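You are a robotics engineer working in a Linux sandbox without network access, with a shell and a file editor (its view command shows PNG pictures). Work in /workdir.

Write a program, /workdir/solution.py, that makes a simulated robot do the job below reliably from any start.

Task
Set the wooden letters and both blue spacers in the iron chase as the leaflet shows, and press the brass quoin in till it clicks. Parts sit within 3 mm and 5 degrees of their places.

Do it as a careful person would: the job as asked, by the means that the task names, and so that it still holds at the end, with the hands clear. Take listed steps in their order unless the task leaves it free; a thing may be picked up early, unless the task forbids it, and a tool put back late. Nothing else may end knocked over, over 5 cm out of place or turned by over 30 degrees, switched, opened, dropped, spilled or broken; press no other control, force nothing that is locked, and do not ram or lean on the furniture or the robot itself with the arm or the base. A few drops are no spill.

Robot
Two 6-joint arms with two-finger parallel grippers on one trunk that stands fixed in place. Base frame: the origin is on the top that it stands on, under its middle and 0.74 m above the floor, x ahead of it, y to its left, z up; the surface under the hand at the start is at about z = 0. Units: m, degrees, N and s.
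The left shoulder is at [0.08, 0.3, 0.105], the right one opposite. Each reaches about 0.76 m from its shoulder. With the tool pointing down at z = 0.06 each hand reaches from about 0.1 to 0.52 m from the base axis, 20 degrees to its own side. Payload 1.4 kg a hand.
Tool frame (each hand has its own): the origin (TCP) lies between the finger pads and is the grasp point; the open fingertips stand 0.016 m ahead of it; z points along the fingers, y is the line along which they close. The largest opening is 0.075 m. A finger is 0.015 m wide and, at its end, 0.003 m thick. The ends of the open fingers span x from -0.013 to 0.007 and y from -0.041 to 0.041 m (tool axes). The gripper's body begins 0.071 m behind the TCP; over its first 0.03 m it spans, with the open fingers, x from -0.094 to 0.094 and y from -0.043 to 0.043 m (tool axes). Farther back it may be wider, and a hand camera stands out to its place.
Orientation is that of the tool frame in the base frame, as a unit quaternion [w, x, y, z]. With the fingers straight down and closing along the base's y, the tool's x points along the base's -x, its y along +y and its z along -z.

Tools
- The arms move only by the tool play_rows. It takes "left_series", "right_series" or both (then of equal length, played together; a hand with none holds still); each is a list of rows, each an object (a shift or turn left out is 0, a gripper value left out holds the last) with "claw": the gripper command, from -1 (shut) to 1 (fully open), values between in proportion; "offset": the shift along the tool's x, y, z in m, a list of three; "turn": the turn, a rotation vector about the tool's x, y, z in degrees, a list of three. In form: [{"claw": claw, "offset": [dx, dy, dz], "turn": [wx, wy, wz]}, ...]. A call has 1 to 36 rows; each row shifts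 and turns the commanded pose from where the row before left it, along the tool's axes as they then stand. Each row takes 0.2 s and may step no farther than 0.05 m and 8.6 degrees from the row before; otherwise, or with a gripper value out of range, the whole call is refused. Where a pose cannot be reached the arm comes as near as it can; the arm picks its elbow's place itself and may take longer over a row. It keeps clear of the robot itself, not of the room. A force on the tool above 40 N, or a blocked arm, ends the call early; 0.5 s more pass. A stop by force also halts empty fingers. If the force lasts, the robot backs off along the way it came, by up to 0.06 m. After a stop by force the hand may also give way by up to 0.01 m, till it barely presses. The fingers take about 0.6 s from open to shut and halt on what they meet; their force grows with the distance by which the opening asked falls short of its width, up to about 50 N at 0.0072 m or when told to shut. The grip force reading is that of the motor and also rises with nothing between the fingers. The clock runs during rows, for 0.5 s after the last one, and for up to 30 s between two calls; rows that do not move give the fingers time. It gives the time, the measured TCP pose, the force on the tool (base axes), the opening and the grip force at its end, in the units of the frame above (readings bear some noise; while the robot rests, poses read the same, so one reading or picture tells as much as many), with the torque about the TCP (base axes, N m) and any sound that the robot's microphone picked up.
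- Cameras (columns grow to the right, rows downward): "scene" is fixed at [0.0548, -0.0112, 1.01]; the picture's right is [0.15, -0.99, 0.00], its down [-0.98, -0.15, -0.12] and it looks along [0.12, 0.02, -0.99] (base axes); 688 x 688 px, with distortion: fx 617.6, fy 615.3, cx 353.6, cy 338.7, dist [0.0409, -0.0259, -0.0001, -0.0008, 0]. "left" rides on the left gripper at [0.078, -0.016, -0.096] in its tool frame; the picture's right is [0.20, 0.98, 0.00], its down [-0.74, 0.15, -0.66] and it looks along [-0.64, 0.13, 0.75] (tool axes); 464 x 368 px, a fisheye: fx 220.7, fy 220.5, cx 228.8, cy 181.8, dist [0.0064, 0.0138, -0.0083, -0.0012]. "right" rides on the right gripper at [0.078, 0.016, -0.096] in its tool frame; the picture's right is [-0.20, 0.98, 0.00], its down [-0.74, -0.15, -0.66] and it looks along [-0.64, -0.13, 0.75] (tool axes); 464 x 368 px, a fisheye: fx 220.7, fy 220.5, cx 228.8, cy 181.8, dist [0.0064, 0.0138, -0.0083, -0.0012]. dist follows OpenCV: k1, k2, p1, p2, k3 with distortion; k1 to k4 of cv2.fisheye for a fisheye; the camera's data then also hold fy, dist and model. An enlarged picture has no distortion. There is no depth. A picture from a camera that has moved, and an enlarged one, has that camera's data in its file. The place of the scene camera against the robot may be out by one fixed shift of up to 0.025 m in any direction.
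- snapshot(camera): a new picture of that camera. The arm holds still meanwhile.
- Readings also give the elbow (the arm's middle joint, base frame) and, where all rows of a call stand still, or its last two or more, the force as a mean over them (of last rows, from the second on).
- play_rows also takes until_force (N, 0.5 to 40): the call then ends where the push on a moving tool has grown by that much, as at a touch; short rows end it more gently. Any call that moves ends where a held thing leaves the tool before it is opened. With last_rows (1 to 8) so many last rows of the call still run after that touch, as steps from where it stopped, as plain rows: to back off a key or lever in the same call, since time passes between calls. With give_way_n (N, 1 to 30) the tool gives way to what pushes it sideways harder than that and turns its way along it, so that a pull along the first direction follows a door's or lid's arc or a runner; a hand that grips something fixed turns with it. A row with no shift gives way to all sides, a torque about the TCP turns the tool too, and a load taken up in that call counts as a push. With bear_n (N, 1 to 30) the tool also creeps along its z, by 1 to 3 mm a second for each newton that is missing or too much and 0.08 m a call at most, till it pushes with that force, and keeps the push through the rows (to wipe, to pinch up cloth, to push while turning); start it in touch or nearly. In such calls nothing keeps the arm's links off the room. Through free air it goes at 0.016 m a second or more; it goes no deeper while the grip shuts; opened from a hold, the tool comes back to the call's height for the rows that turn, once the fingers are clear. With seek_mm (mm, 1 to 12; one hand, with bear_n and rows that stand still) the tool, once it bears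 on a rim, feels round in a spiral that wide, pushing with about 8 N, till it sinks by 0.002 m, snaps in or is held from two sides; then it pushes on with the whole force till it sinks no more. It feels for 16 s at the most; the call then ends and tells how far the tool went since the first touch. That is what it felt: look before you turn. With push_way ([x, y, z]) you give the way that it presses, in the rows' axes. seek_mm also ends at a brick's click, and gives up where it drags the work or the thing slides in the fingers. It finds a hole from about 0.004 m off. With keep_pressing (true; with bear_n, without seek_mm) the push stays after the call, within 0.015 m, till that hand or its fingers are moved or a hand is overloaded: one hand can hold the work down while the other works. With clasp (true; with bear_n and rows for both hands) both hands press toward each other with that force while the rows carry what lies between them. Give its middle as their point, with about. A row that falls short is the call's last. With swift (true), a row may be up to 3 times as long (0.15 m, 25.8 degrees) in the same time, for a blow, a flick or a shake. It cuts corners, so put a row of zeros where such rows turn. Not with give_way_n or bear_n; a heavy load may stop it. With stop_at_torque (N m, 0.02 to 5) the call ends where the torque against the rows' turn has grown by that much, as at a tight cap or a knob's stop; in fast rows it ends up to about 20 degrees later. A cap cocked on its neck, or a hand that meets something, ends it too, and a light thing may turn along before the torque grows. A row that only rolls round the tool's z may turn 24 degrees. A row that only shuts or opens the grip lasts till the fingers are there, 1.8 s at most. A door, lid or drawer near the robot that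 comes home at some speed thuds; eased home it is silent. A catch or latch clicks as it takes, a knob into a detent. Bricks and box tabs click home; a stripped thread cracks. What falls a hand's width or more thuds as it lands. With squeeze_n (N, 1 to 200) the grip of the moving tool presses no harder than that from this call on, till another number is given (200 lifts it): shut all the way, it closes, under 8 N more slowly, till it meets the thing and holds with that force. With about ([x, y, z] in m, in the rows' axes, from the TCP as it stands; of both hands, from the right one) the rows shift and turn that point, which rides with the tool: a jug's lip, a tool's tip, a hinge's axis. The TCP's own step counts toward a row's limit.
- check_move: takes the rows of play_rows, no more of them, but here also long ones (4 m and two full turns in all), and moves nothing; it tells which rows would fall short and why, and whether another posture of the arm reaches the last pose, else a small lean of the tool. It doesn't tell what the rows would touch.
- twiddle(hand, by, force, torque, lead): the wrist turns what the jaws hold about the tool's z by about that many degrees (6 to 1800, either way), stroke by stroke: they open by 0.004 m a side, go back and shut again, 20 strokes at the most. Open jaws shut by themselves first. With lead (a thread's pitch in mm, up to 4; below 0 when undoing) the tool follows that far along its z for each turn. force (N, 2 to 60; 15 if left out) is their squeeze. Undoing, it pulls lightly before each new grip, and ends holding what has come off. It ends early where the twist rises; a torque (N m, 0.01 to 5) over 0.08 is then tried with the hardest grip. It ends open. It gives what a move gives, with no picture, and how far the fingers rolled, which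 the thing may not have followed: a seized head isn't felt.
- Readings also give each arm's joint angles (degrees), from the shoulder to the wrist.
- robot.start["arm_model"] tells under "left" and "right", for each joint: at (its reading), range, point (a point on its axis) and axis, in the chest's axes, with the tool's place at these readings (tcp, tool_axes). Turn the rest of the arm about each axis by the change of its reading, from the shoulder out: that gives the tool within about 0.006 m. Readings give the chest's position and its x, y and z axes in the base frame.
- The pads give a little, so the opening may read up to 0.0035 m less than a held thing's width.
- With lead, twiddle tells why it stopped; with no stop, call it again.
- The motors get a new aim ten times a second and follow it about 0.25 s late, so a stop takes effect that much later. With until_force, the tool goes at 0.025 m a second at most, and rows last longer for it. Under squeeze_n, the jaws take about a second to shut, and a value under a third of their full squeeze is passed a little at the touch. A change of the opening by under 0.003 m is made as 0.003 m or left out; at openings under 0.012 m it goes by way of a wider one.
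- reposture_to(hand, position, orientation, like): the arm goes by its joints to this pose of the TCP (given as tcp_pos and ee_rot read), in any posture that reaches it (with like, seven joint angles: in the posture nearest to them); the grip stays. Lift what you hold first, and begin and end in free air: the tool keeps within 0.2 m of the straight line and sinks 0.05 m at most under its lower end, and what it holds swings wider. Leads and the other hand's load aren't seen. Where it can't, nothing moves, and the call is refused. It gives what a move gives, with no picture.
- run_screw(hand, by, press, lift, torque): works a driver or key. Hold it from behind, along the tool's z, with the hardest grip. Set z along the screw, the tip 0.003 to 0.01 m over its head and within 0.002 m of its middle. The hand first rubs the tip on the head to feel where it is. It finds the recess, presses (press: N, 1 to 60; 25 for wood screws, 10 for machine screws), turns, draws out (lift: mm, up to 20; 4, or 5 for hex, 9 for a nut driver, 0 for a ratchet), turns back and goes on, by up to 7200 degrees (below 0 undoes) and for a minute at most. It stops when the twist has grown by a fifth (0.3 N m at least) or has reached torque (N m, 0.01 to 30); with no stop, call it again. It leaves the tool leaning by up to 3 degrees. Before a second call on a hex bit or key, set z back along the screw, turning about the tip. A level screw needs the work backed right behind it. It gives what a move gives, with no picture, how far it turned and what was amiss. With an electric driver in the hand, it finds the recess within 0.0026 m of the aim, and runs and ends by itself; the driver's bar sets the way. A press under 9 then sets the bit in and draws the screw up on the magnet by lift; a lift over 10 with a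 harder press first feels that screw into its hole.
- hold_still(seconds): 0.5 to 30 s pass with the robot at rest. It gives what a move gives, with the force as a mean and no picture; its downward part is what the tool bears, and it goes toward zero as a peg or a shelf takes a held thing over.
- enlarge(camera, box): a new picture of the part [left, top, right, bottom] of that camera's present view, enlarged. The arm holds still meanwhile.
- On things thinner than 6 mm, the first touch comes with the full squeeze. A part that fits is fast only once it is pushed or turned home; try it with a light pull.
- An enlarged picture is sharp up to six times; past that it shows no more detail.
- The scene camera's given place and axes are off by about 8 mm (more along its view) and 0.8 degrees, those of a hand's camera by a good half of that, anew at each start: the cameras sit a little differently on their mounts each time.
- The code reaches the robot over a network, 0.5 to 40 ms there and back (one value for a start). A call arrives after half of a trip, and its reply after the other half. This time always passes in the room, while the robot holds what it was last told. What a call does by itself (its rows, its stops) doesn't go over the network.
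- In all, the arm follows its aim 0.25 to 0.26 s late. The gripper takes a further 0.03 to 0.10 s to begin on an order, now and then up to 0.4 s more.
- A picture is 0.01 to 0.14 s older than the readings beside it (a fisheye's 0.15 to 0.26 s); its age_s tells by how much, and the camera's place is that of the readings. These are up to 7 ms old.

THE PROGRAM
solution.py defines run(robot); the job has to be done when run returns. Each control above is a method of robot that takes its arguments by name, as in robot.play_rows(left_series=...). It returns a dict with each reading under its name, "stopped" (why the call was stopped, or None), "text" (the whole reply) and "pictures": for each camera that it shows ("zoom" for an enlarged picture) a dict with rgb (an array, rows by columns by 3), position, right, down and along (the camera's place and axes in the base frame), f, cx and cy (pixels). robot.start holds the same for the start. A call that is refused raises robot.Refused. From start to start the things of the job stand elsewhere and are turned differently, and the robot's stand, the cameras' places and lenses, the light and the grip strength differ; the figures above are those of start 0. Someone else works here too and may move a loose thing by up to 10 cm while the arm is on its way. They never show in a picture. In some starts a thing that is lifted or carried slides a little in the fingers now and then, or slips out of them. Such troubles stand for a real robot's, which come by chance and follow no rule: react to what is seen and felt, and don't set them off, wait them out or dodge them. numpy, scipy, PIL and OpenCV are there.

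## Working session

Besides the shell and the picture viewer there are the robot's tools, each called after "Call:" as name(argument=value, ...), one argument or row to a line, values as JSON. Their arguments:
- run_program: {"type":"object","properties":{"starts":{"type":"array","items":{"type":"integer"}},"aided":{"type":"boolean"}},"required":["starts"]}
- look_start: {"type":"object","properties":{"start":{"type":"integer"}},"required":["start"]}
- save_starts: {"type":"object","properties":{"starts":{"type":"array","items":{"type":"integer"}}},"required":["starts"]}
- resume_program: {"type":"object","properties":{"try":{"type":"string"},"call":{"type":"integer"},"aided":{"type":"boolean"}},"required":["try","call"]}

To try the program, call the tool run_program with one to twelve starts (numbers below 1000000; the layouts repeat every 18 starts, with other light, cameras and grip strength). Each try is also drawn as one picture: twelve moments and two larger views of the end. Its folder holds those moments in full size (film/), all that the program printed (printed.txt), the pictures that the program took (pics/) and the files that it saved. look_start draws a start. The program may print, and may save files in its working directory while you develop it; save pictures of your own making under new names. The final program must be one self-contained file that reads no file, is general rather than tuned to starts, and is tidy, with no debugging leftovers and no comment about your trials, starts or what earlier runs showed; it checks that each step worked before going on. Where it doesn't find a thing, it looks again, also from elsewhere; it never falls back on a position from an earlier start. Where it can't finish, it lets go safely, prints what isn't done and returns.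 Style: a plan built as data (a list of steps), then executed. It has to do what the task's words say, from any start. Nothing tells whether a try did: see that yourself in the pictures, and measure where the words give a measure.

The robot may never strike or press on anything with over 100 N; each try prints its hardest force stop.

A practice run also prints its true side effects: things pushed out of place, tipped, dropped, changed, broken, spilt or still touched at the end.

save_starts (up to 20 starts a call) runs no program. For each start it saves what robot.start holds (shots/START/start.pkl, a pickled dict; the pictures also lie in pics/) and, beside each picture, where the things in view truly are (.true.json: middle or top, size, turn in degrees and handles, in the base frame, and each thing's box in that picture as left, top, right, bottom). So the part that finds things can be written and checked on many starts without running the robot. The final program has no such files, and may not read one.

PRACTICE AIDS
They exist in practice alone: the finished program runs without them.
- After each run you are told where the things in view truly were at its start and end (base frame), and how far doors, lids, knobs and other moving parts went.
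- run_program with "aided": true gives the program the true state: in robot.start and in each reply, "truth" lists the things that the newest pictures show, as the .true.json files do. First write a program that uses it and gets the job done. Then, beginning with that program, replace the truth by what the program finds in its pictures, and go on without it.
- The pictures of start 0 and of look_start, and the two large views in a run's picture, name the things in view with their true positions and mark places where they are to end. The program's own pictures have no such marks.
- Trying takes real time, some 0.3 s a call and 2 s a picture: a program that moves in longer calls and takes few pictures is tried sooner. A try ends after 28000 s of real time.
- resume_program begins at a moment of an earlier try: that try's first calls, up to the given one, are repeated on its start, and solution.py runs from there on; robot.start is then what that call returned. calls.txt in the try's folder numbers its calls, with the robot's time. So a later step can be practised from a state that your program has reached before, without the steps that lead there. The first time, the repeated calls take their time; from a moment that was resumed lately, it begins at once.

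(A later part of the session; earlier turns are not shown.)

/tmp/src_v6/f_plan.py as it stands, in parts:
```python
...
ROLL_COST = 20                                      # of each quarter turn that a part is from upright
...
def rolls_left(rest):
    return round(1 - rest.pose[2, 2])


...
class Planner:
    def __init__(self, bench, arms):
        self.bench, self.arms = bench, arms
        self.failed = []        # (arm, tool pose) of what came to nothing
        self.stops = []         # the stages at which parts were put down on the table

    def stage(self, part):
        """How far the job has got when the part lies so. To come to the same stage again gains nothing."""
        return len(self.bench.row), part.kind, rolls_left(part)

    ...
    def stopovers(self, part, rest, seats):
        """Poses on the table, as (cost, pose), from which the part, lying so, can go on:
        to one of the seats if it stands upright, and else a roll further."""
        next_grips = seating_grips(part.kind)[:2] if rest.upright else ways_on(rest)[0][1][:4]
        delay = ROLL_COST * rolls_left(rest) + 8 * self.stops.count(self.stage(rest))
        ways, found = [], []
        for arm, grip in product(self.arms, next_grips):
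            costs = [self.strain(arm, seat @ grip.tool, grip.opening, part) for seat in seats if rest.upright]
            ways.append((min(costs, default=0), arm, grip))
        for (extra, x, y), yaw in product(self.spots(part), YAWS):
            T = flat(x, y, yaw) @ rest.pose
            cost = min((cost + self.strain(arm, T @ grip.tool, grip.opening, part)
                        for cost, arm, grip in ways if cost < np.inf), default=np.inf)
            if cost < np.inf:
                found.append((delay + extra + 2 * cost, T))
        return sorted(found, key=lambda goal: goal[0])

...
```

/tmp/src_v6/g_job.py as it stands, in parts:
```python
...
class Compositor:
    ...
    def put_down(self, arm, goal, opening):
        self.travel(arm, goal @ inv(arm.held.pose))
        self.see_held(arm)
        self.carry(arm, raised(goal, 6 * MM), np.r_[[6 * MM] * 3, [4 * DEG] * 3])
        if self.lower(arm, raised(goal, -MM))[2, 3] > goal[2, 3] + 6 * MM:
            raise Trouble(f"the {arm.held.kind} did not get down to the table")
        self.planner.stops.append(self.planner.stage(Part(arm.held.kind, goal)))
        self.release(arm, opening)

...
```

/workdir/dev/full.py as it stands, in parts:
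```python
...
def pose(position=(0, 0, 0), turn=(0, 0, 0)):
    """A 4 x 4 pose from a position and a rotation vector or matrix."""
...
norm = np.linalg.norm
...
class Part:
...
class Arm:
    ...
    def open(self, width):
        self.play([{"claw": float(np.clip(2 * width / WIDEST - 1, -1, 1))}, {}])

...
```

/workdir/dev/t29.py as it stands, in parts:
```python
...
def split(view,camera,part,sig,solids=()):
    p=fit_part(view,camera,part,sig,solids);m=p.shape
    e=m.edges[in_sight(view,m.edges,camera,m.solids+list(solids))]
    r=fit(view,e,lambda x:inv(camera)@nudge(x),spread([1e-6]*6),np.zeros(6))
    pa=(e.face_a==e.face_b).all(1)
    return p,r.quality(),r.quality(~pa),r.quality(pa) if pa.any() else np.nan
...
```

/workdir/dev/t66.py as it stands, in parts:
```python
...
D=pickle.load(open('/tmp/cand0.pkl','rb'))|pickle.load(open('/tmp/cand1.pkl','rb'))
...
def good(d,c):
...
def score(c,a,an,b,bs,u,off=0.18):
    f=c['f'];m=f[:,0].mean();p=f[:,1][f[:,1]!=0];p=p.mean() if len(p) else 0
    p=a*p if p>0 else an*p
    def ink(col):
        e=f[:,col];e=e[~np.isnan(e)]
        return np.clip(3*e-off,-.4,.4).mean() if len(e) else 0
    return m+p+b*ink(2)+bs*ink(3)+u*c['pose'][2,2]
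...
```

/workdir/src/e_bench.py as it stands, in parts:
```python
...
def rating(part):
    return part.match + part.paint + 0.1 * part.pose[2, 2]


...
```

```bash
cd /workdir && cat > dev/t67.py <<'EOF'
exec(open('dev/t66.py').read().split("if __name__")[0])
for k,d in sorted(D.items(),key=str):
    if not(d['tr'] or 'face' in d) or not d['c']:continue
    s=np.array([score(c,1,0,1,0,.1) for c in d['c']]);g=np.array([bool(good(d,c)) for c in d['c']])
    if not g[s.argmax()]:
        c=d['c'][s.argmax()];tr=d['tr']
        print(k,'lean',d['lean'],tr['name'],tr['tilt'],'| got',c['kind'],round(np.degrees(np.arccos(c['pose'][2,2]))),((c['mid']-d['shift']-tr['centre'])*1000).round(),round(s.max(),2),'best good',s[g].max().round(2) if g.any() else None)
EOF
python3 dev/t67.py; cat src/c_vision.py | sed -n 95,239p
```

```text
186 4478
('026_start12', 5) lean False letter a block 90 | got A 90 [ -24. -422.   -0.] 0.23 best good None
('026_start13', 2) lean True letter l block 95 | got L 110 [-0.  1.  2.] 0.79 best good 0.38
('027_start15', 0) lean True blue spacer 90 | got spacer 15 [-2. -0.  0.] 0.86 best good 0.76
('027_start2', 4) lean True letter f block 90 | got F 103 [-0.  1.  1.] 0.94 best good 0.58
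('028_start10', 1) lean False letter l block 180 | got L 90 [ 2. -1. -2.] 0.86 best good 0.77
('028_start11', 2) lean False letter e block 90 | got E 180 [-40. -56.   0.] 0.01 best good None
('028_start11', 4) lean False letter e block 180 | got E 90 [-2. -2. -1.] 0.8 best good 0.77
('029_start16', 0) lean True letter l block 180 | got L 91 [ 1. -1.  3.] 0.61 best good 0.56
('029_start2', 1) lean False letter l block 90 | got L 90 [-18. -95.   8.] 0.07 best good None
('029_start4', 1) lean True letter e block 62 | got E 82 [ 1.  2. -1.] 0.85 best good None
('029_start4', 2) lean False letter l block 180 | got L 90 [ 1.  1. -2.] 0.66 best good 0.46
('039_start102', 1) lean True letter l block 90 | got L 102 [-1.  3.  4.] 0.76 best good 0.43
('039_start79', 1) lean False letter a block 0 | got A 0 [-32.  43.  -1.] 0.15 best good None
('039_start79', 2) lean False letter a block 0 | got A 90 [-184. -306.    3.] 0.12 best good None
('039_start83', 3) lean False spring quoin 0 | got quoin 0 [ 3. -5.  0.] 0.84 best good None
        seen[seen] = ~hidden(beside, eye, [*shape.solids, *self.solids])
        return seen


@dataclass
class Sight:
    """Edges that a picture should show. place(x) takes them into its camera's frame."""
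    view: View
    edges: Edges
    place: callable

    def linearised(self, x):
        """Pixels of the edge points, their outward normals, weights and change with each number."""
        view, edges, T = self.view, self.edges, self.place(x)
        uv = view.project(apply(T, edges.at))
        along = view.project(apply(T, edges.at + edges.step)) - uv
        length = np.maximum(norm(along, axis=1), 1e-6)
        normal = along[:, ::-1] * [1, -1] / length[:, None]
        outward = view.project(apply(T, edges.at + edges.out * 1e-4)) - uv
        normal *= np.sign((normal * outward).sum(1))[:, None]
        change = np.stack([(view.project(apply(self.place(x + d), edges.at)) - uv) / 1e-5
                           for d in np.eye(len(x)) * 1e-5], 2)
        return uv, normal, np.minimum(length / 3, 1), change

    def doubt(self, x, cov):
        """By how many pixels the edges may be off."""
        _, normal, _, change = self.linearised(x)
        across = np.einsum("nu,nuk->nk", normal, change)
        return np.sqrt(np.einsum("nk,kl,nl->n", across, cov, across).mean())

    def scores(self, x, steps, blur):
        """How well the edges lie on those of the blurred picture after each of many steps from x."""
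        edges, (uv, normal, weight, change) = self.edges, self.linearised(x)
        slope, score = self.view.slope(int(np.clip(2 ** round(np.log2(blur)), 1, 8))), np.zeros(len(steps))
        for cue in np.unique(edges.cue):
            k = edges.cue == cue
            found = sample(slope[cue], uv[k] + np.moveaxis(change[k] @ steps.T, 2, 0))
            score += np.clip(-(found * normal[k]).sum(2) / edges.contrast[k], -0.2, 1) @ weight[k]
        return score / weight.sum()

    def measure(self, x, reach):
        """For each edge point: how many pixels off the picture has its edge, how clear that is,
        the point's weight, and how it moves across its edge with each number."""
        edges, (uv, normal, weight, change) = self.edges, self.linearised(x)
        each, offsets = np.arange(len(edges)), np.arange(-2 * reach - 2, 2 * reach + 2.5) / 2
        profiles = sample(self.view.cues, uv[:, None] + normal[:, None] * offsets[:, None])
        profile, light = profiles[each, :, edges.cue], profiles[..., LIGHT]
        step = (profile[:, :-4] - profile[:, 4:]) * 1.5 / edges.contrast[:, None]
        offsets = offsets[2:-2]
        peak = (step[:, 1:-1] >= step[:, :-2]) & (step[:, 1:-1] > step[:, 2:])
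        appeal = peak * np.clip(step[:, 1:-1], 0, 2) * np.exp(-(offsets[1:-1] / reach) ** 2)
        k = appeal.argmax(1) + 1
        before, top, after = step[each, k - 1], step[each, k], step[each, k + 1]
        found = offsets[k] + np.clip(0.25 * (after - before) / np.maximum(2 * top - before - after, 1e-6), -1, 1)
        found -= BLEED * np.log(light[each, k - 1] / light[each, k + 5]) * (edges.cue != LIGHT)
        strength = np.clip((top - 0.25) / 0.5, 0, 1) * (appeal.max(1) > 0)
        return found, strength, weight, np.einsum("nu,nuk->nk", normal, change)


@dataclass
class Fit:
    x: np.ndarray
    cov: np.ndarray
    match: float = 0.0      # the share of the edges that lie on edges of the pictures
    paint: float = 0.0      # above 0 where paint shows as it should, below 0 where it is missing


def search(sights, cov, count=1500):
    """Finds the edges from far off: ever tighter random guesses on ever sharper pictures."""
    rng = np.random.default_rng(0)
    sights = [replace(sight, edges=sight.edges[rng.permutation(len(sight.edges))[:220]]) for sight in sights]
    x, scatter, information = np.zeros(len(cov)), cov * 1.5, np.linalg.inv(cov)
    for _ in range(9):
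        doubts = [sight.doubt(x, scatter) for sight in sights]
        if max(doubts) < 1.2:
            break
        steps = rng.multivariate_normal(x * 0, scatter, count, check_valid="ignore")
        steps[0] = 0
        guesses = x + steps
        score = np.mean([sight.scores(x, steps, doubt / 3) for sight, doubt in zip(sights, doubts)], 0)
        score -= 0.004 * np.einsum("gk,kl,gl->g", guesses, information, guesses)
        best = guesses[np.argsort(-score)[:count // 50]]
        x = best[0]
        scatter = (best - x).T @ (best - x) / len(best) * 0.7 + 0.03 * scatter
    return x


def refine(sights, cov, x):
    """Draws the edges onto the nearest ones in the pictures, paying no heed to stray points."""
    prior = np.linalg.inv(cov)
    for reach in 6, 4, 3, 2, 1.5, 1.5:
        found, strength, weight, across = map(np.concatenate, zip(*(sight.measure(x, reach) for sight in sights)))
        dx = x * 0
        for _ in range(4):
            weighted = across.T * (weight * strength / (1 + ((found - across @ dx) / (0.5 * reach)) ** 2) ** 2)
            information = weighted @ across + prior
            dx = np.linalg.solve(information, weighted @ found - prior @ x)
        x = x + dx
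    match = strength * (np.abs(found - across @ dx) < 1)
    painted = weight * np.concatenate([sight.edges.painted for sight in sights])
    return Fit(x, np.linalg.inv(information), match @ weight / weight.sum(),
               (match - 0.5) @ painted / (painted.sum() + 3))


def fit(sights_at, cov):
    """Fits numbers x, whose prior is (0, cov), to pictures. sights_at(x) tells what these should show."""
    result = Fit(np.zeros(len(cov)), cov)
    for rough in True, False:
        sights = [sight for sight in sights_at(result.x) if len(sight.edges) >= 8]
        if not sights:
            return Fit(result.x * 0, cov)
        result = refine(sights, cov, search(sights, cov) if rough else result.x)
    return result


def fit_part(part, sigmas, *shots):
    """The part with its shift and turn fitted, along the axes it is given in."""
    shape, centre = SHAPES[part.kind], pose(part.centre)
    free = np.diag(sigmas)[:, np.nonzero(sigmas)[0]]

    def placed(camera, x):
        return inv(camera) @ centre @ nudge(free @ x) @ inv(centre) @ part.pose

    def sights_at(x):
        moved = shape.moved(placed(np.eye(4), x))
        return [Sight(shot.view, shape.edges[shot.shows(moved)], partial(placed, shot.camera)) for shot in shots]

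    result = fit(sights_at, np.eye(free.shape[1]))
    return Part(part.kind, placed(np.eye(4), result.x), result.match, result.paint)


def sweep(shot, part, radius):
    """Tries a part at every yaw near its place. Gives it as it fits best."""
    shape, centre, best = SHAPES[part.kind], pose(part.centre), (-1.0, part)
    shifts = np.mgrid[-radius:radius + 1e-6:1.5 * MM, -radius:radius + 1e-6:1.5 * MM].reshape(2, -1).T
    blur = shot.view.f[0] * MM / norm(shot.camera[:3, 3] - part.centre)
    for yaw in np.arange(0, 360 if part.kind in ONE_WAY and part.upright else 180, 7.5) * DEG:
        T = centre @ flat(0, 0, yaw) @ inv(centre) @ part.pose
        edges = shape.edges[shot.shows(shape.moved(T))]
        if len(edges) > 20:
            sight = Sight(shot.view, edges, lambda x: inv(shot.camera) @ pose((*x, 0)) @ T)
            score = sight.scores(np.zeros(2), shifts, blur)
            if score.max() > best[0]:
                best = score.max(), Part(part.kind, pose((*shifts[score.argmax()], 0)) @ T)
    return best[1]
```

```bash
cd /workdir && python3 - <<'EOF'
import re
p='src/e_bench.py';s=open(p).read()
s=s.replace("    return part.match + part.paint + 0.1 * part.pose[2, 2]\n","    return part.match + max(part.paint, 0) + 0.1 * part.pose[2, 2]\n")
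open(p,'w').write(s)
p='src/f_plan.py';s=open(p).read()
s=s.replace("        self.stops = []         # the stages at which parts were put down on the table\n","        self.stops = []         # (stage, place) of each putting down on the table\n")
s=s.replace("""        delay = ROLL_COST * rolls_left(rest) + 8 * self.stops.count(self.stage(rest))
""","""        earlier = [place for stage, place in self.stops if stage == self.stage(rest)]
        delay = ROLL_COST * rolls_left(rest) + 8 * len(earlier)
""")
s=s.replace("""                found.append((delay + extra + 2 * cost, T))
""","""                again = sum(norm(place - (x, y)) < 0.05 for place in earlier)
                found.append((delay + extra + 2 * cost + 6 * again, T))
""")
open(p,'w').write(s)
p='src/g_job.py';s=open(p).read()
s=s.replace("self.planner.stops.append(self.planner.stage(Part(arm.held.kind, goal)))","self.planner.stops.append((self.planner.stage(Part(arm.held.kind, goal)), goal[:2, 3]))")
open(p,'w').write(s)
EOF
diff -r src /tmp/src_v6; grep -n "stops" dev/*.py | head; cat dev/inj_drop.py; cat build.sh; cat dev/sum.sh
```

```text
diff -r src/e_bench.py /tmp/src_v6/e_bench.py
92c92
<     return part.match + max(part.paint, 0) + 0.1 * part.pose[2, 2]
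---
>     return part.match + part.paint + 0.1 * part.pose[2, 2]
271,273c271
<         found, likeliest = [], max(guesses, key=rating)
<         floor = FLOOR * self.on_chase(likeliest)
<         may_lean = distance(likeliest.corners, [solid for t in self.things for solid in t.shape.solids]) < 8 * MM
---
>         found, floor = [], FLOOR * self.on_chase(max(guesses, key=rating))
278,279c276,277
<                 part = guess.turned((flip, 0, 0)).turned((0, roll, 0)).set_on(*guess.centre[:2], floor)
<                 found.append(fit_part(part, FALLEN if may_lean else ON_TABLE, *shots))
---
>                 part = guess.turned((flip, 0, 0)).turned((0, roll, 0))
>                 found.append(fit_part(part.set_on(*guess.centre[:2], floor), FALLEN, *shots))
diff -r src/f_plan.py /tmp/src_v6/f_plan.py
91c91
<         self.stops = []         # (stage, place) of each putting down on the table
---
>         self.stops = []         # the stages at which parts were put down on the table
183,184c183
<         earlier = [place for stage, place in self.stops if stage == self.stage(rest)]
<         delay = ROLL_COST * rolls_left(rest) + 8 * len(earlier)
---
>         delay = ROLL_COST * rolls_left(rest) + 8 * self.stops.count(self.stage(rest))
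194,195c193
<                 again = sum(norm(place - (x, y)) < 0.05 for place in earlier)
<                 found.append((delay + extra + 2 * cost + 6 * again, T))
---
>                 found.append((delay + extra + 2 * cost, T))
diff -r src/g_job.py /tmp/src_v6/g_job.py
201c201
<         self.planner.stops.append((self.planner.stage(Part(arm.held.kind, goal)), goal[:2, 3]))
---
>         self.planner.stops.append(self.planner.stage(Part(arm.held.kind, goal)))
dev/full.py:1220:        self.stops = []         # the stages at which parts were put down on the table
dev/full.py:1280:            stops = [end + fold * (READY - end) * [0, 1, 1, 1, 1, 0]
dev/full.py:1282:            path = np.vstack([np.linspace(a, b, 13)[1:] for a, b in zip([arm.links, *stops], [*stops, q])])
dev/full.py:1284:            options.append((lacking @ (3, 1, 1, 1) + 0.03 * arm.falls_short(path) + 1e-4 * sum(folds), stops))
dev/full.py:1312:        delay = ROLL_COST * rolls_left(rest) + 8 * self.stops.count(self.stage(rest))
dev/full.py:1588:        self.planner.stops.append(self.planner.stage(Part(arm.held.kind, goal)))
_sh=Compositor.see_held;INJ=dict(n=0,rng=None,moves=0)
def _see_held(s,arm):
    r=_sh(s,arm)
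    if INJ['rng'] is None:INJ['rng']=np.random.default_rng(int(abs(s.bench.chase.pose[:2,3].sum())*1e6))
    g=INJ['rng']
    if INJ['n']<4 and arm.tool[2,3]>0.055 and arm.tool[2,2]<-0.85 and g.random()<0.16:
        INJ['n']+=1
        for _ in range(50):
            T=pose((*g.uniform(-0.03,0.03,2),0))@arm.tool;T[2,3]=g.uniform(0.075,0.1)
            T=T@pose(turn=(g.uniform(-40,40)*DEG,g.uniform(-55,38)*DEG,0))
            if s.planner.strain(arm,T,0.06)<2:break
        else:T=arm.tool
        arm.go(T);arm.open(arm.opening+0.015)
        say('INJECT drop',arm.held.kind,T[:3,3]*1000)
        raise Trouble('dropped')
    return r
Compositor.see_held=_see_held
#!/bin/bash
# ./build.sh [dev [inject-file]]
cd /workdir
if [ "$1" = dev ]; then
  cat src/[a-y]_*.py > dev/full.py
  cat dev/full.py dev/z_debug.py $2 > solution.py
else cat src/[a-y]_*.py > solution.py; fi
python3 -c "exec(open('solution.py').read())"
#!/bin/bash
# dev/sum.sh 019
for d in /workdir/runs/$1_start*; do echo "== $d"; grep -hE "UNSEEN|TROUBLE|EXAMINE|INJECT|Traceback|NOTE|REFUSED|UNSEEN|END|Error|stopover|roll|aside" $d/dbg.txt | cut -c1-${2:-220}; grep -h "  row" $d/dbg.txt | tail -1 | cut -c1-400; tail -1 $d/printed.txt | cut -c1-200; done
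```

```bash
cd /workdir && cat dev/z_debug.py | head -80; ./build.sh dev dev/inj_drop.py
```

```text
# ---- development hooks
import time, pickle, traceback
def wrap(a): return (a+np.pi)%(2*np.pi)-np.pi
np.set_printoptions(precision=2,suppress=True,linewidth=200)
U6=np.r_[[1000]*3,[1/DEG]*3];DBG=dict(n=0,pic=0,t=0,last=None,truth=None,job=None,shift=np.zeros(3))
REC=dict(glides=[],looks=[],zooms=[],held=[],calls=[])
Part.middle=property(lambda s:s.corners.mean(0))
_fit=fit
def fit(*a):
    r=DBG['fit']=_fit(*a);return r
def _kind(name): return 'spacer' if 'spacer' in name else 'quoin' if 'quoin' in name else name[7].upper() if 'letter' in name else None
def say(*a): print(f"[{DBG['n']:3d} {DBG['t']:5.1f} p{DBG['pic']}]",*a,file=LOG,flush=True)
LOG=open("dbg.txt","w")
class Spy:
    def __init__(s,r): s._r=r;s.start=r.start;s.Refused=r.Refused
    def __getattr__(s,name):
        def call(**k):
            try:r=getattr(s._r,name)(**k)
            except s.Refused as e:
                say('REFUSED',name,e);raise
            if name=='check_move':
                DBG['n']+=1
                if 'every row' not in r['text']:say('CHECK',r['text'][:30],r['text'][r['text'].find('('):][:70])
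                return r
            DBG['n']+=1;DBG['t']=r.get('time_s',DBG['t']);DBG['last']=r
            if name in('snapshot','enlarge'):
                DBG['pic']+=1
                if 'truth' in r:DBG['truth']=r['truth']
            else:REC['calls'].append((DBG['n'],name,{a:b for a,b in r.items() if a not in('pictures','text','truth')}))
            odd=[l for l in r['text'].split('\n') if not l.startswith(('time_s','left_','right_','chest','left joints','right joints'))]
            if name not in('snapshot','enlarge') and (odd or r['stopped']):say('NOTE',name,r['stopped'],odd,)
            return r
        return call
def wrapm(cls,name,after=None,before=None):
    old=getattr(cls,name)
    def new(s,*a,**k):
        b=before(s,*a,**k) if before else None
        r=old(s,*a,**k)
        if after:after(s,r,b,*a,**k)
        return r
    setattr(cls,name,new)
def _truths():
    t=DBG['truth'];t=t['things'] if isinstance(t,dict) else t
    return [x for x in t or [] if _kind(x['name'])]
def _true(p):
    c=[x for x in _truths() if _kind(x['name'])==p.kind]
    if not c:return ''
    x=min(c,key=lambda x:norm(p.middle-DBG['shift']-x['centre']))
    return f"TRUE err {(p.middle-DBG['shift']-x['centre'])*1000} yaw {wrap(2*(yaw_of(p.pose)-x['yaw']*DEG))/2/DEG:.1f} tilt {x['tilt']}"
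def _meta(v):return {k:x for k,x in v.picture.items() if k!='rgb'}
def _pl(ps):return [(p.kind,p.pose.copy()) for p in ps]
def _loc(s,r,b,things,*a,**k):
    view=r.view;r=DBG['fit'].match
    say('  locate',s.side[0],round(r,2),gap(b[0],s.tool)*U6)
    REC['looks'].append(dict(n=DBG['n'],pic=DBG['pic'],meta=_meta(view),side=s.side,mount=s.mount,tool=s.tool,tool0=b[0],errors0=b[1],cov0=b[2],links=s.links,opening=s.opening,held=s.held and _pl([s.held])[0],things=_pl(things),truth=_truths(),match=r,shift=DBG['shift']))
wrapm(Arm,'look',_loc,lambda s,*a,**k:(s.tool,s.errors,s.cov))
wrapm(Arm,'glide',lambda s,r,b,q,*a,**k:REC['glides'].append(dict(n=DBG['n'],side=s.side,q=q,links0=b[0],motors0=b[1],aim0=b[2],aim=s.aim,motors=s.motors,F=r[s.side+'_contact_force'],M=r[s.side+'_moment'],pace=a,read=s.read)),lambda s,*a,**k:(s.links,s.motors,s.aim))
wrapm(Arm,'go',lambda s,r,b,g,*a,**k:say('  go',s.side[0],g[:3,3]*1000,'miss',gap(g,s.tool)*U6,'F',r[s.side+'_contact_force']))
wrapm(Arm,'open',lambda s,r,b,w:say('  open',round(w*1000,1),s.opening*1000,DBG['last'][s.side+'_grip_force']))
def _held(s,r,b,arm,*a,**k):
    r=arm.tool@arm.held.pose;T=inv(s.bench.chase.pose)@r;say('  held',arm.held.kind,round(arm.held.match,2),'slid',gap(b,arm.held.pose)*U6,'in chase',T[:3,3]*1000,rotvec(T@flat(0,0,-np.pi*round(yaw_of(T)/np.pi)))/DEG,_true(Part(arm.held.kind,r)))
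wrapm(Compositor,'see_held',_held,lambda s,arm,*a,**k:arm.held.pose)
wrapm(Compositor,'see',lambda s,r,b,arm,p,*a,**k:say('  see',p.kind,gap(b,p.pose)*U6),lambda s,arm,p,*a,**k:p.pose)
def _move(s,m,b):
    i=len(s.bench.row);say('PLAN',i,m.part.kind,'direct' if m.into_chase else 'stopover',m.arm.side,'cost',round(m.cost,2),round(m.grip.cost,2),'w',round(m.grip.width*1000),'from',m.part.pose[:3,3]*1000,round(yaw_of(m.part.pose)/DEG),'to',m.goal[:3,3]*1000,round(yaw_of(m.goal)/DEG),'up',m.part.pose[2,:3].round(1),m.goal[2,:3].round(1),'t',round(time.time()-b,1))
wrapm(Planner,'next_move',_move,lambda s:time.time())
wrapm(Planner,'route',lambda s,r,b,*a:r and say('  via',len(r)))
wrapm(Arm,'push',lambda s,r,b,d:say('  push',s.side[0],d*1000,'F',r[s.side+'_contact_force']))
wrapm(Bench,'zoom',lambda s,r,b,*a:REC['zooms'].append(dict(n=DBG['n'],pic=DBG['pic'],meta=_meta(r.view),camera=r.camera,things=_pl(s.things) if s.chase else [],truth=_truths())))
wrapm(Bench,'overview',lambda s,r,b,*a:(DBG.update(all=_truths()),REC['zooms'].append(dict(n=DBG['n'],pic=DBG['pic'],meta=_meta(s.top.shot.view),camera=s.top.shot.camera,things=_pl(s.things) if s.chase else [],truth=_truths(),overview=True))))
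def _survey(s,r,b,*a,**k):
    say('SURVEY loose',[(p.kind,round(float(p.match),2)) for p in s.loose],'odd',[[(g.kind,round(float(rating(g)),2)) for g in o[1]] for o in s.odd]);say('  row',[(p.kind,round(float(p.match),2),*((inv(s.chase.pose)@p.pose)[:2,3]*1000-[-108.9+1000*(sum(WIDTHS[k] for k in ROW[:i])+WIDTHS[p.kind]/2),0]).round(1).tolist()) for i,p in enumerate(s.row)])
    T=DBG.get('all')
    if T and not DBG['shift'].any():
        d=[p.middle-x['centre'] for p in s.loose for x in T if _kind(x['name'])==p.kind and norm(p.middle-x['centre'])<0.05 and norm(p.middle-s.chase.pose[:3,3])<0.2]
        DBG['shift']=np.r_[np.median(d,0)[:2],0];say('shift',DBG['shift']*1000,'chase',s.chase.pose[:3,3]*1000,yaw_of(s.chase.pose)/DEG)
    if T:
        odd=[(x['name'],x['centre'],x['yaw'],x['tilt']) for x in T if x['tilt'] or not any(p.kind==_kind(x['name']) and norm(p.middle-DBG['shift']-x['centre'])<0.008 for p in s.things[1:])]
```

Call:
run_program(
  starts=[114,115,116,117,118,119],
  aided=true,
)

```text
start 114: the program ran to its end; ended at 1324 s after 889 calls; force stops 0; side effects: none; picture: runs/045_start114/film.png
truly, at the start (base frame, m): blue spacer middle [0.388, 0.019, 0.01], turned 19.0 degrees; letter e block middle [0.233, -0.163, 0.012], turned 48.0 degrees; letter l block middle [0.324, 0.196, 0.012], turned -38.0 degrees; letter i block middle [0.355, -0.108, 0.012], turned -151.0 degrees; letter g block middle [0.399, 0.111, 0.012], turned -71.0 degrees; letter a block middle [0.171, -0.015, 0.012], turned -23.0 degrees; letter r block middle [0.29, -0.207, 0.012], turned 70.0 degrees; letter f block middle [0.373, 0.281, 0.012], turned 19.0 degrees; blue spacer middle [0.44, -0.072, 0.01], turned 82.0 degrees; spring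 quoin middle [0.28, -0.27, 0.01], turned -164.0 degrees; paper fence middle [0.427, 0.36, 0.008], turned -90.0 degrees; thumb nut middle [0.342, 0.355, 0.008], turned -90.0 degrees; bearing block middle [0.348, 0.42, 0.018], turned -88.0 degrees; bearing cap middle [0.442, 0.42, 0.008], turned -93.0 degrees; thumb nut middle [0.257, 0.355, 0.008], turned -90.0 degrees; bearing block middle [0.256, 0.42, 0.018], turned -92.0 degrees
truly, at the end (base frame, m): blue spacer middle [0.277, 0.128, 0.016], turned -90.0 degrees; letter e block middle [0.277, 0.106, 0.018], turned -90.0 degrees; letter l block middle [0.277, 0.086, 0.018], turned -90.0 degrees; letter i block middle [0.277, 0.07, 0.018], turned -90.0 degrees; letter g block middle [0.277, 0.05, 0.018], turned -90.0 degrees; letter a block middle [0.277, 0.022, 0.018], turned -90.0 degrees; letter r block middle [0.277, -0.005, 0.018], turned -90.0 degrees; letter f block middle [0.277, -0.026, 0.018], turned -90.0 degrees; blue spacer middle [0.277, -0.046, 0.016], turned 90.0 degrees; spring quoin middle [0.277, -0.069, 0.016], turned -91.0 degrees; bearing block middle [0.256, 0.48, 0.018], turned -92.0 degrees; bearing block middle [0.256, 0.42, 0.018], turned -92.0 degrees; bearing block middle [0.348, 0.48, 0.018], turned -88.0 degrees; bearing block middle [0.348, 0.42, 0.018], turned -88.0 degrees; thumb nut middle [0.257, 0.355, 0.008], turned -90.0 degrees; thumb nut middle [0.342, 0.355, 0.008], turned -90.0 degrees
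set the L in place 3: dropped
set the L in place 3: the L is not where it was
set the R in place 7: dropped
set the F in place 8: dropped
set the F in place 8: the left arm stopped: out of reach
Done.

start 115: the program ran to its end; ended at 1278 s after 886 calls; force stops 0; side effects: none; picture: runs/045_start115/film.png
truly, at the start (base frame, m): blue spacer middle [0.302, 0.012, 0.01], turned -76.0 degrees; letter e block middle [0.276, 0.255, 0.012], turned -119.0 degrees; letter l block middle [0.273, -0.299, 0.012], turned -76.0 degrees; letter i block middle [0.335, 0.341, 0.012], turned 131.0 degrees; letter g block middle [0.396, 0.244, 0.012], turned 114.0 degrees; letter a block middle [0.343, -0.182, 0.012], turned 48.0 degrees; letter r block middle [0.353, 0.157, 0.012], turned -6.0 degrees; letter f block middle [0.389, 0.071, 0.012], turned 158.0 degrees; blue spacer middle [0.361, 0.017, 0.01], turned 116.0 degrees; spring quoin middle [0.288, -0.108, 0.01], turned -111.0 degrees; paper fence middle [0.377, 0.41, 0.008], turned -90.0 degrees; thumb nut middle [0.292, 0.405, 0.008], turned -90.0 degrees; bearing cap middle [0.392, 0.47, 0.008], turned -93.0 degrees; bearing block middle [0.298, 0.47, 0.018], turned -88.0 degrees; thumb nut middle [0.207, 0.405, 0.008], turned -90.0 degrees; bearing cap middle [0.392, 0.53, 0.008], turned -93.0 degrees
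truly, at the end (base frame, m): blue spacer middle [0.227, 0.178, 0.016], turned -90.0 degrees; letter e block middle [0.227, 0.156, 0.018], turned -90.0 degrees; letter l block middle [0.227, 0.136, 0.018], turned -90.0 degrees; letter i block middle [0.227, 0.12, 0.018], turned 90.0 degrees; letter g block middle [0.227, 0.1, 0.018], turned -90.0 degrees; letter a block middle [0.227, 0.072, 0.018], turned -90.0 degrees; letter r block middle [0.227, 0.045, 0.018], turned -90.0 degrees; letter f block middle [0.227, 0.024, 0.018], turned -90.0 degrees; blue spacer middle [0.227, 0.004, 0.016], turned 90.0 degrees; spring quoin middle [0.227, -0.019, 0.016], turned -90.0 degrees; bearing block middle [0.206, 0.53, 0.018], turned -92.0 degrees; bearing block middle [0.206, 0.47, 0.018], turned -92.0 degrees; bearing block middle [0.298, 0.53, 0.018], turned -88.0 degrees; bearing block middle [0.298, 0.47, 0.018], turned -88.0 degrees; thumb nut middle [0.207, 0.405, 0.008], turned -90.0 degrees; thumb nut middle [0.292, 0.405, 0.008], turned -90.0 degrees
set the I in place 4: dropped
set the I in place 4: dropped
set the A in place 6: dropped
set the A in place 6: dropped
Done.

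start 116: the program ran to its end; ended at 1650 s after 1031 calls; force stops 0; side effects: none; picture: runs/045_start116/film.png
truly, at the start (base frame, m): blue spacer middle [0.088, 0.1, 0.01], turned 138.0 degrees; letter e block middle [0.458, 0.308, 0.012], turned 72.0 degrees; letter l block middle [0.381, -0.203, 0.012], turned 80.0 degrees; letter i block middle [0.193, -0.084, 0.012], turned 30.0 degrees; letter g block middle [0.341, 0.187, 0.012], turned -44.0 degrees; letter a block middle [0.194, 0.168, 0.012], turned 129.0 degrees; letter r block middle [0.198, -0.022, 0.012], turned 111.0 degrees; letter f block middle [0.263, 0.223, 0.012], turned 135.0 degrees; blue spacer middle [0.262, -0.197, 0.01], turned 6.0 degrees; spring quoin middle [0.377, -0.297, 0.01], turned -20.0 degrees; paper fence middle [0.427, 0.36, 0.008], turned -90.0 degrees; thumb nut middle [0.342, 0.355, 0.008], turned -90.0 degrees; bearing block middle [0.348, 0.42, 0.018], turned -88.0 degrees; bearing cap middle [0.442, 0.42, 0.008], turned -93.0 degrees; thumb nut middle [0.257, 0.355, 0.008], turned -90.0 degrees; bearing block middle [0.256, 0.42, 0.018], turned -92.0 degrees
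truly, at the end (base frame, m): blue spacer middle [0.277, 0.128, 0.016], turned 90.0 degrees; letter e block middle [0.277, 0.106, 0.018], turned -90.0 degrees; letter l block middle [0.277, 0.086, 0.018], turned -90.0 degrees; letter i block middle [0.277, 0.07, 0.018], turned -90.0 degrees; letter g block middle [0.277, 0.05, 0.018], turned -90.0 degrees; letter a block middle [0.277, 0.022, 0.018], turned -90.0 degrees; letter r block middle [0.277, -0.005, 0.018], turned -90.0 degrees; letter f block middle [0.277, -0.026, 0.018], turned -90.0 degrees; blue spacer middle [0.277, -0.046, 0.016], turned 90.0 degrees; spring quoin middle [0.277, -0.069, 0.016], turned 89.0 degrees
set the A in place 6: dropped
set the A in place 6: dropped
set the F in place 8: dropped
set the F in place 8: dropped
Done.

start 117: the program ran to its end; ended at 317 s after 300 calls; force stops 0; side effects: none; picture: runs/045_start117/film.png
truly, at the start (base frame, m): blue spacer middle [0.407, -0.009, 0.01], turned -130.0 degrees; letter e block middle [0.129, -0.082, 0.012], turned -138.0 degrees; letter l block middle [0.177, 0.086, 0.012], turned 10.0 degrees; letter i block middle [0.091, 0.127, 0.012], turned 146.0 degrees; letter g block middle [0.336, 0.226, 0.012], turned -170.0 degrees; letter a block middle [0.359, 0.119, 0.012], turned 126.0 degrees; letter r block middle [0.229, -0.219, 0.012], turned 150.0 degrees; letter f block middle [0.2, 0.007, 0.012], turned -19.0 degrees; blue spacer middle [0.174, -0.155, 0.01], turned -173.0 degrees; spring quoin middle [0.26, -0.317, 0.01], turned -19.0 degrees; paper fence middle [0.427, 0.36, 0.008], turned -90.0 degrees; thumb nut middle [0.342, 0.355, 0.008], turned -90.0 degrees; bearing block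 middle [0.348, 0.42, 0.018], turned -88.0 degrees; bearing cap middle [0.442, 0.42, 0.008], turned -93.0 degrees; thumb nut middle [0.257, 0.355, 0.008], turned -90.0 degrees; bearing block middle [0.256, 0.42, 0.018], turned -92.0 degrees
truly, at the end (base frame, m): blue spacer middle [0.277, 0.128, 0.016], turned -90.0 degrees; letter e block middle [0.277, 0.106, 0.018], turned -90.0 degrees; letter l block middle [0.277, 0.085, 0.018], turned -90.0 degrees; letter i block middle [0.03, 0.093, 0.006], turned 56.0 degrees; letter g block middle [0.336, 0.226, 0.012], turned -170.0 degrees; letter a block middle [0.359, 0.119, 0.012], turned 126.0 degrees; letter r block middle [0.229, -0.219, 0.012], turned 150.0 degrees; letter f block middle [0.2, 0.007, 0.012], turned -19.0 degrees; blue spacer middle [0.174, -0.155, 0.01], turned -173.0 degrees; spring quoin middle [0.26, -0.317, 0.01], turned -19.0 degrees; thumb nut middle [0.257, 0.355, 0.008], turned -90.0 degrees; bearing block middle [0.256, 0.42, 0.018], turned -92.0 degrees; thumb nut middle [0.342, 0.355, 0.008], turned -90.0 degrees; bearing block middle [0.256, 0.48, 0.018], turned -92.0 degrees; bearing block middle [0.348, 0.42, 0.018], turned -88.0 degrees
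set the spacer in place 1: dropped
set the I in place 4: dropped
set the I in place 4: the left arm stopped: out of reach
stand back: the left arm stopped: out of reach
stand back: the left arm stopped: out of reach
stand back: the left arm stopped: out of reach
stand back: the left arm stopped: out of reach
stand back: the left arm stopped: out of reach
Not done: set the I in place 4, set the G in place 5, set the A in place 6, set the R in place 7, set the F in place 8, set the spacer in place 9, set the quoin in place 10, press the quoin in

start 118: the program ran to its end; ended at 1100 s after 799 calls; force stops 0; side effects: none; picture: runs/045_start118/film.png
truly, at the start (base frame, m): blue spacer middle [0.312, 0.128, 0.01], turned -25.0 degrees; letter e block middle [0.109, -0.062, 0.012], turned -56.0 degrees; letter l block middle [0.374, -0.214, 0.012], turned -173.0 degrees; letter i block middle [0.216, -0.201, 0.012], turned 148.0 degrees; letter g block middle [0.374, 0.215, 0.012], turned -51.0 degrees; letter a block middle [0.177, 0.15, 0.012], turned 10.0 degrees; letter r block middle [0.354, -0.071, 0.012], turned 154.0 degrees; letter f block middle [0.176, -0.081, 0.012], turned -155.0 degrees; blue spacer middle [0.282, -0.025, 0.01], turned 109.0 degrees; spring quoin middle [0.165, -0.201, 0.01], turned -134.0 degrees; paper fence middle [0.377, 0.31, 0.008], turned -90.0 degrees; bearing cap middle [0.392, 0.37, 0.008], turned -93.0 degrees; thumb nut middle [0.292, 0.305, 0.008], turned -90.0 degrees; bearing block middle [0.298, 0.37, 0.018], turned -88.0 degrees; bearing cap middle [0.392, 0.43, 0.008], turned -93.0 degrees; bearing block middle [0.298, 0.43, 0.018], turned -88.0 degrees
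truly, at the end (base frame, m): blue spacer middle [0.227, -0.096, 0.016], turned -90.0 degrees; letter e block middle [0.227, 0.056, 0.018], turned -90.0 degrees; letter l block middle [0.227, 0.036, 0.018], turned -90.0 degrees; letter i block middle [0.227, 0.02, 0.018], turned 90.0 degrees; letter g block middle [0.227, 0.0, 0.018], turned -90.0 degrees; letter a block middle [0.227, -0.028, 0.018], turned -90.0 degrees; letter r block middle [0.227, -0.055, 0.018], turned -90.0 degrees; letter f block middle [0.227, -0.076, 0.018], turned -90.0 degrees; blue spacer middle [0.227, 0.078, 0.016], turned -90.0 degrees; spring quoin middle [0.227, -0.119, 0.016], turned -90.0 degrees; bearing block middle [0.206, 0.37, 0.018], turned -92.0 degrees; bearing block middle [0.298, 0.37, 0.018], turned -88.0 degrees; thumb nut middle [0.207, 0.305, 0.008], turned -90.0 degrees; bearing cap middle [0.392, 0.43, 0.008], turned -93.0 degrees; thumb nut middle [0.292, 0.305, 0.008], turned -90.0 degrees; bearing cap middle [0.392, 0.37, 0.008], turned -93.0 degrees
set the spacer in place 1: dropped
set the L in place 3: dropped
set the A in place 6: dropped
set the F in place 8: dropped
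Done.

start 119: the program ran to its end; ended at 1288 s after 852 calls; force stops 0; side effects: none; picture: runs/045_start119/film.png
truly, at the start (base frame, m): blue spacer middle [0.185, 0.051, 0.01], turned 34.0 degrees; letter e block middle [0.203, 0.117, 0.012], turned 74.0 degrees; letter l block middle [0.141, -0.189, 0.012], turned -159.0 degrees; letter i block middle [0.421, 0.094, 0.012], turned -134.0 degrees; letter g block middle [0.366, 0.128, 0.012], turned -21.0 degrees; letter a block middle [0.226, -0.191, 0.012], turned 160.0 degrees; letter r block middle [0.149, -0.081, 0.012], turned 34.0 degrees; letter f block middle [0.378, 0.226, 0.012], turned -173.0 degrees; blue spacer middle [0.312, -0.212, 0.01], turned 157.0 degrees; spring quoin middle [0.288, -0.367, 0.01], turned -46.0 degrees; paper fence middle [0.427, 0.31, 0.008], turned -90.0 degrees; thumb nut middle [0.342, 0.305, 0.008], turned -90.0 degrees; bearing block middle [0.348, 0.37, 0.018], turned -88.0 degrees; bearing cap middle [0.442, 0.37, 0.008], turned -93.0 degrees; bearing block middle [0.348, 0.43, 0.018], turned -88.0 degrees; thumb nut middle [0.257, 0.305, 0.008], turned -90.0 degrees
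truly, at the end (base frame, m): blue spacer middle [0.277, -0.097, 0.016], turned 90.0 degrees; letter e block middle [0.277, 0.056, 0.018], turned -90.0 degrees; letter l block middle [0.277, 0.035, 0.018], turned -90.0 degrees; letter i block middle [0.277, 0.02, 0.018], turned -90.0 degrees; letter g block middle [0.277, 0.0, 0.018], turned -90.0 degrees; letter a block middle [0.277, -0.028, 0.018], turned -90.0 degrees; letter r block middle [0.277, -0.055, 0.018], turned -90.0 degrees; letter f block middle [0.277, -0.077, 0.018], turned -89.0 degrees; blue spacer middle [0.277, 0.078, 0.016], turned -90.0 degrees; spring quoin middle [0.277, -0.119, 0.016], turned 90.0 degrees; bearing block middle [0.256, 0.43, 0.018], turned -92.0 degrees; bearing block middle [0.256, 0.37, 0.018], turned -92.0 degrees; bearing block middle [0.348, 0.43, 0.018], turned -88.0 degrees; bearing block middle [0.348, 0.37, 0.018], turned -88.0 degrees; thumb nut middle [0.257, 0.305, 0.008], turned -90.0 degrees; bearing cap middle [0.442, 0.43, 0.008], turned -93.0 degrees
set the spacer in place 1: dropped
set the spacer in place 1: dropped
set the G in place 5: dropped
set the A in place 6: dropped
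Done.
```

```bash
cd /workdir && tail -60 runs/045_start117/dbg.txt | cut -c1-420; echo; grep -n -B8 -A6 "out of reach" runs/045_start114/dbg.txt | cut -c1-420 | head -50
```

```text
[243 303.6 p96] CHECK left hand would fall short: ro (row 2: the arm would meet the robot's body; short by 0.01 m and 1.0 d
[244 303.6 p96] CHECK left hand would fall short: ro (row 2: the arm would meet the robot's body; short by 0.01 m and 1.0 d
[245 305.6 p96] NOTE play_rows None ["left hand out of reach, approached as far as the arm can: row 4 (row 4: the arm would meet the robot's body; short by 0.003 m and 4.0 degrees)"]
[245 305.6 p96] TROUBLE the left arm stopped: out of reach
[247 306.4 p96] CHECK left hand would fall short: ro (row 1: the arm would meet the robot's body; short by 0.021 m and 12.0
[248 306.4 p96] CHECK left hand would fall short: ro (row 1: the arm would meet the robot's body; short by 0.021 m and 12.0
[249 306.4 p96] CHECK left hand would fall short: ro (row 1: the arm would meet the robot's body; short by 0.021 m and 12.0
[250 306.4 p96] CHECK left hand would fall short: ro (row 2: the arm would meet the robot's body; short by 0.008 m and 0.0 
[251 306.4 p96] CHECK left hand would fall short: ro (row 2: the arm would meet the robot's body; short by 0.008 m and 0.0 
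[252 306.4 p96] CHECK left hand would fall short: ro (row 2: the arm would meet the robot's body; short by 0.008 m and 0.0 
[253 306.4 p96] CHECK left hand would fall short: ro (row 1: the arm would meet the robot's body; short by 0.008 m and 1.0 
[254 306.4 p96] CHECK left hand would fall short: ro (row 1: the arm would meet the robot's body; short by 0.008 m and 1.0 
[255 306.4 p96] CHECK left hand would fall short: ro (row 1: the arm would meet the robot's body; short by 0.008 m and 1.0 
[256 308.2 p96] NOTE play_rows None ["left hand out of reach, approached as far as the arm can: row 2 (row 2: the arm would meet the robot's body; short by 0.006 m and 3.0 degrees)"]
[256 308.2 p96] TROUBLE the left arm stopped: out of reach
[258 308.9 p96] CHECK left hand would fall short: ro (row 1: the arm would meet the robot's body; short by 0.022 m and 12.0
[259 308.9 p96] CHECK left hand would fall short: ro (row 1: the arm would meet the robot's body; short by 0.022 m and 12.0
[260 308.9 p96] CHECK left hand would fall short: ro (row 1: the arm would meet the robot's body; short by 0.022 m and 12.0
[261 308.9 p96] CHECK left hand would fall short: ro (row 1: the arm would meet the robot's body; short by 0.003 m and 0.0 
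[262 308.9 p96] CHECK left hand would fall short: ro (row 1: the arm would meet the robot's body; short by 0.003 m and 0.0 
[263 308.9 p96] CHECK left hand would fall short: ro (row 1: the arm would meet the robot's body; short by 0.003 m and 0.0 
[264 308.9 p96] CHECK left hand would fall short: ro (row 1: the arm would meet the robot's body; short by 0.01 m and 1.0 d
[265 308.9 p96] CHECK left hand would fall short: ro (row 1: the arm would meet the robot's body; short by 0.01 m and 1.0 d
[266 308.9 p96] CHECK left hand would fall short: ro (row 1: the arm would meet the robot's body; short by 0.01 m and 1.0 d
[267 310.5 p96] NOTE play_rows None ["left hand out of reach, approached as far as the arm can: row 2 (row 2: the arm would meet the robot's body; short by 0.005 m and 3.0 degrees)"]
[267 310.5 p96] TROUBLE the left arm stopped: out of reach
[269 311.2 p96] CHECK left hand would fall short: ro (row 1: the arm would meet the robot's body; short by 0.022 m and 12.0
[270 311.2 p96] CHECK left hand would fall short: ro (row 1: the arm would meet the robot's body; short by 0.022 m and 12.0
[271 311.2 p96] CHECK left hand would fall short: ro (row 1: the arm would meet the robot's body; short by 0.022 m and 12.0
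[272 311.2 p96] CHECK left hand would fall short: ro (row 1: the arm would meet the robot's body; short by 0.003 m and 0.0 
[273 311.2 p96] CHECK left hand would fall short: ro (row 1: the arm would meet the robot's body; short by 0.003 m and 0.0 
[274 311.2 p96] CHECK left hand would fall short: ro (row 1: the arm would meet the robot's body; short by 0.003 m and 0.0 
[275 311.2 p96] CHECK left hand would fall short: ro (row 1: the arm would meet the robot's body; short by 0.01 m and 1.0 d
[276 311.2 p96] CHECK left hand would fall short: ro (row 1: the arm would meet the robot's body; short by 0.01 m and 1.0 d
[277 311.2 p96] CHECK left hand would fall short: ro (row 1: the arm would meet the robot's body; short by 0.01 m and 1.0 d
[278 312.8 p96] NOTE play_rows None ["left hand out of reach, approached as far as the arm can: row 2 (row 2: the arm would meet the robot's body; short by 0.005 m and 3.0 degrees)"]
[278 312.8 p96] TROUBLE the left arm stopped: out of reach
[280 313.6 p96] CHECK left hand would fall short: ro (row 1: the arm would meet the robot's body; short by 0.022 m and 12.0
[281 313.6 p96] CHECK left hand would fall short: ro (row 1: the arm would meet the robot's body; short by 0.022 m and 12.0
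[282 313.6 p96] CHECK left hand would fall short: ro (row 1: the arm would meet the robot's body; short by 0.022 m and 12.0
[283 313.6 p96] CHECK left hand would fall short: ro (row 1: the arm would meet the robot's body; short by 0.003 m and 0.0 
[284 313.6 p96] CHECK left hand would fall short: ro (row 1: the arm would meet the robot's body; short by 0.003 m and 0.0 
[285 313.6 p96] CHECK left hand would fall short: ro (row 1: the arm would meet the robot's body; short by 0.003 m and 0.0 
[286 313.6 p96] CHECK left hand would fall short: ro (row 1: the arm would meet the robot's body; short by 0.01 m and 1.0 d
[287 313.6 p96] CHECK left hand would fall short: ro (row 1: the arm would meet the robot's body; short by 0.01 m and 1.0 d
[288 313.6 p96] CHECK left hand would fall short: ro (row 1: the arm would meet the robot's body; short by 0.01 m and 1.0 d
[289 315.2 p96] NOTE play_rows None ["left hand out of reach, approached as far as the arm can: row 2 (row 2: the arm would meet the robot's body; short by 0.005 m and 3.0 degrees)"]
[289 315.2 p96] TROUBLE the left arm stopped: out of reach
[291 315.9 p96] CHECK left hand would fall short: ro (row 1: the arm would meet the robot's body; short by 0.022 m and 12.0
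[292 315.9 p96] CHECK left hand would fall short: ro (row 1: the arm would meet the robot's body; short by 0.022 m and 12.0
[293 315.9 p96] CHECK left hand would fall short: ro (row 1: the arm would meet the robot's body; short by 0.022 m and 12.0
[294 315.9 p96] CHECK left hand would fall short: ro (row 1: the arm would meet the robot's body; short by 0.003 m and 0.0 
[295 315.9 p96] CHECK left hand would fall short: ro (row 1: the arm would meet the robot's body; short by 0.003 m and 0.0 
[296 315.9 p96] CHECK left hand would fall short: ro (row 1: the arm would meet the robot's body; short by 0.003 m and 0.0 
[297 315.9 p96] CHECK left hand would fall short: ro (row 1: the arm would meet the robot's body; short by 0.01 m and 1.0 d
[298 315.9 p96] CHECK left hand would fall short: ro (row 1: the arm would meet the robot's body; short by 0.01 m and 1.0 d
[299 315.9 p96] CHECK left hand would fall short: ro (row 1: the arm would meet the robot's body; short by 0.01 m and 1.0 d
[300 317.5 p96] NOTE play_rows None ["left hand out of reach, approached as far as the arm can: row 2 (row 2: the arm would meet the robot's body; short by 0.005 m and 3.0 degrees)"]
[300 317.5 p96] TROUBLE the left arm stopped: out of reach
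[300 317.5 p96] END 260 27 MB 188

620-[666 995.2 p239]   see F [ 0.63 -0.43  0.    0.   -0.   -1.65]
621-[667 997.5 p239]   go l [283.11 -78.46  38.92] miss [-0.66 -1.28  1.47  0.92 -0.82  2.04] F [0.5, -1.2, 0.3]
622-[668 997.5 p240]   locate l 0.7 [ 0.36 -0.2   0.13 -0.04 -0.07  0.02]
623-[668 997.5 p240]   see F [ 0.43  0.49  0.   -0.   -0.   -1.41]
624-[669 999.2 p240]   go l [283.18 -77.9   38.92] miss [ 0.27 -0.67  0.42  1.2  -1.18  3.4 ] F [1.0, -2.0, -0.3]
625-[670 999.2 p241]   locate l 0.7 [-0.01 -0.02 -0.09 -0.01  0.04  0.02]
626-[670 999.2 p241]   see F [-0.14 -0.59  0.    0.   -0.    1.48]
627-[671 1000.5 p241]   open 0 22.3 52.2
628:[672 1002.3 p241] NOTE play_rows None ['left hand out of reach, approached as far as the arm can: row 6 (row 6: joint 4 at its end (1 is at the shoulder); short by 0.005 m and 0.0 degrees)']
629:[672 1002.3 p241] TROUBLE the left arm stopped: out of reach
630-[673 1003.2 p241]   open 0 22.3 51.5
631-[675 1007.7 p241]   go l [283.48 -77.75  79.  ] miss [ 0.08 -0.06 -5.41 -0.63 -0.32  0.37] F [0.6, -4.2, -0.1]
632-[677 1010.1 p241]   go l [192. -72.  79.] miss [ 0.86 -0.48 -1.83  0.76  0.24 -0.08] F [0.7, -2.2, -0.3]
633-[678 1012.7 p241]   go l [192. -72.  35.] miss [ 0.4  -1.31  2.36 -0.84  0.36 -0.03] F [0.3, -2.8, 0.0]
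634-[679 1014.3 p241]   go l [192.4  -73.31  37.36] miss [-0.1   0.6  -0.78  0.1   0.02 -0.  ] F [-1.0, 0.9, -0.5]
635-[680 1015.4 p241]   open 34.3 34.3 0.1
```

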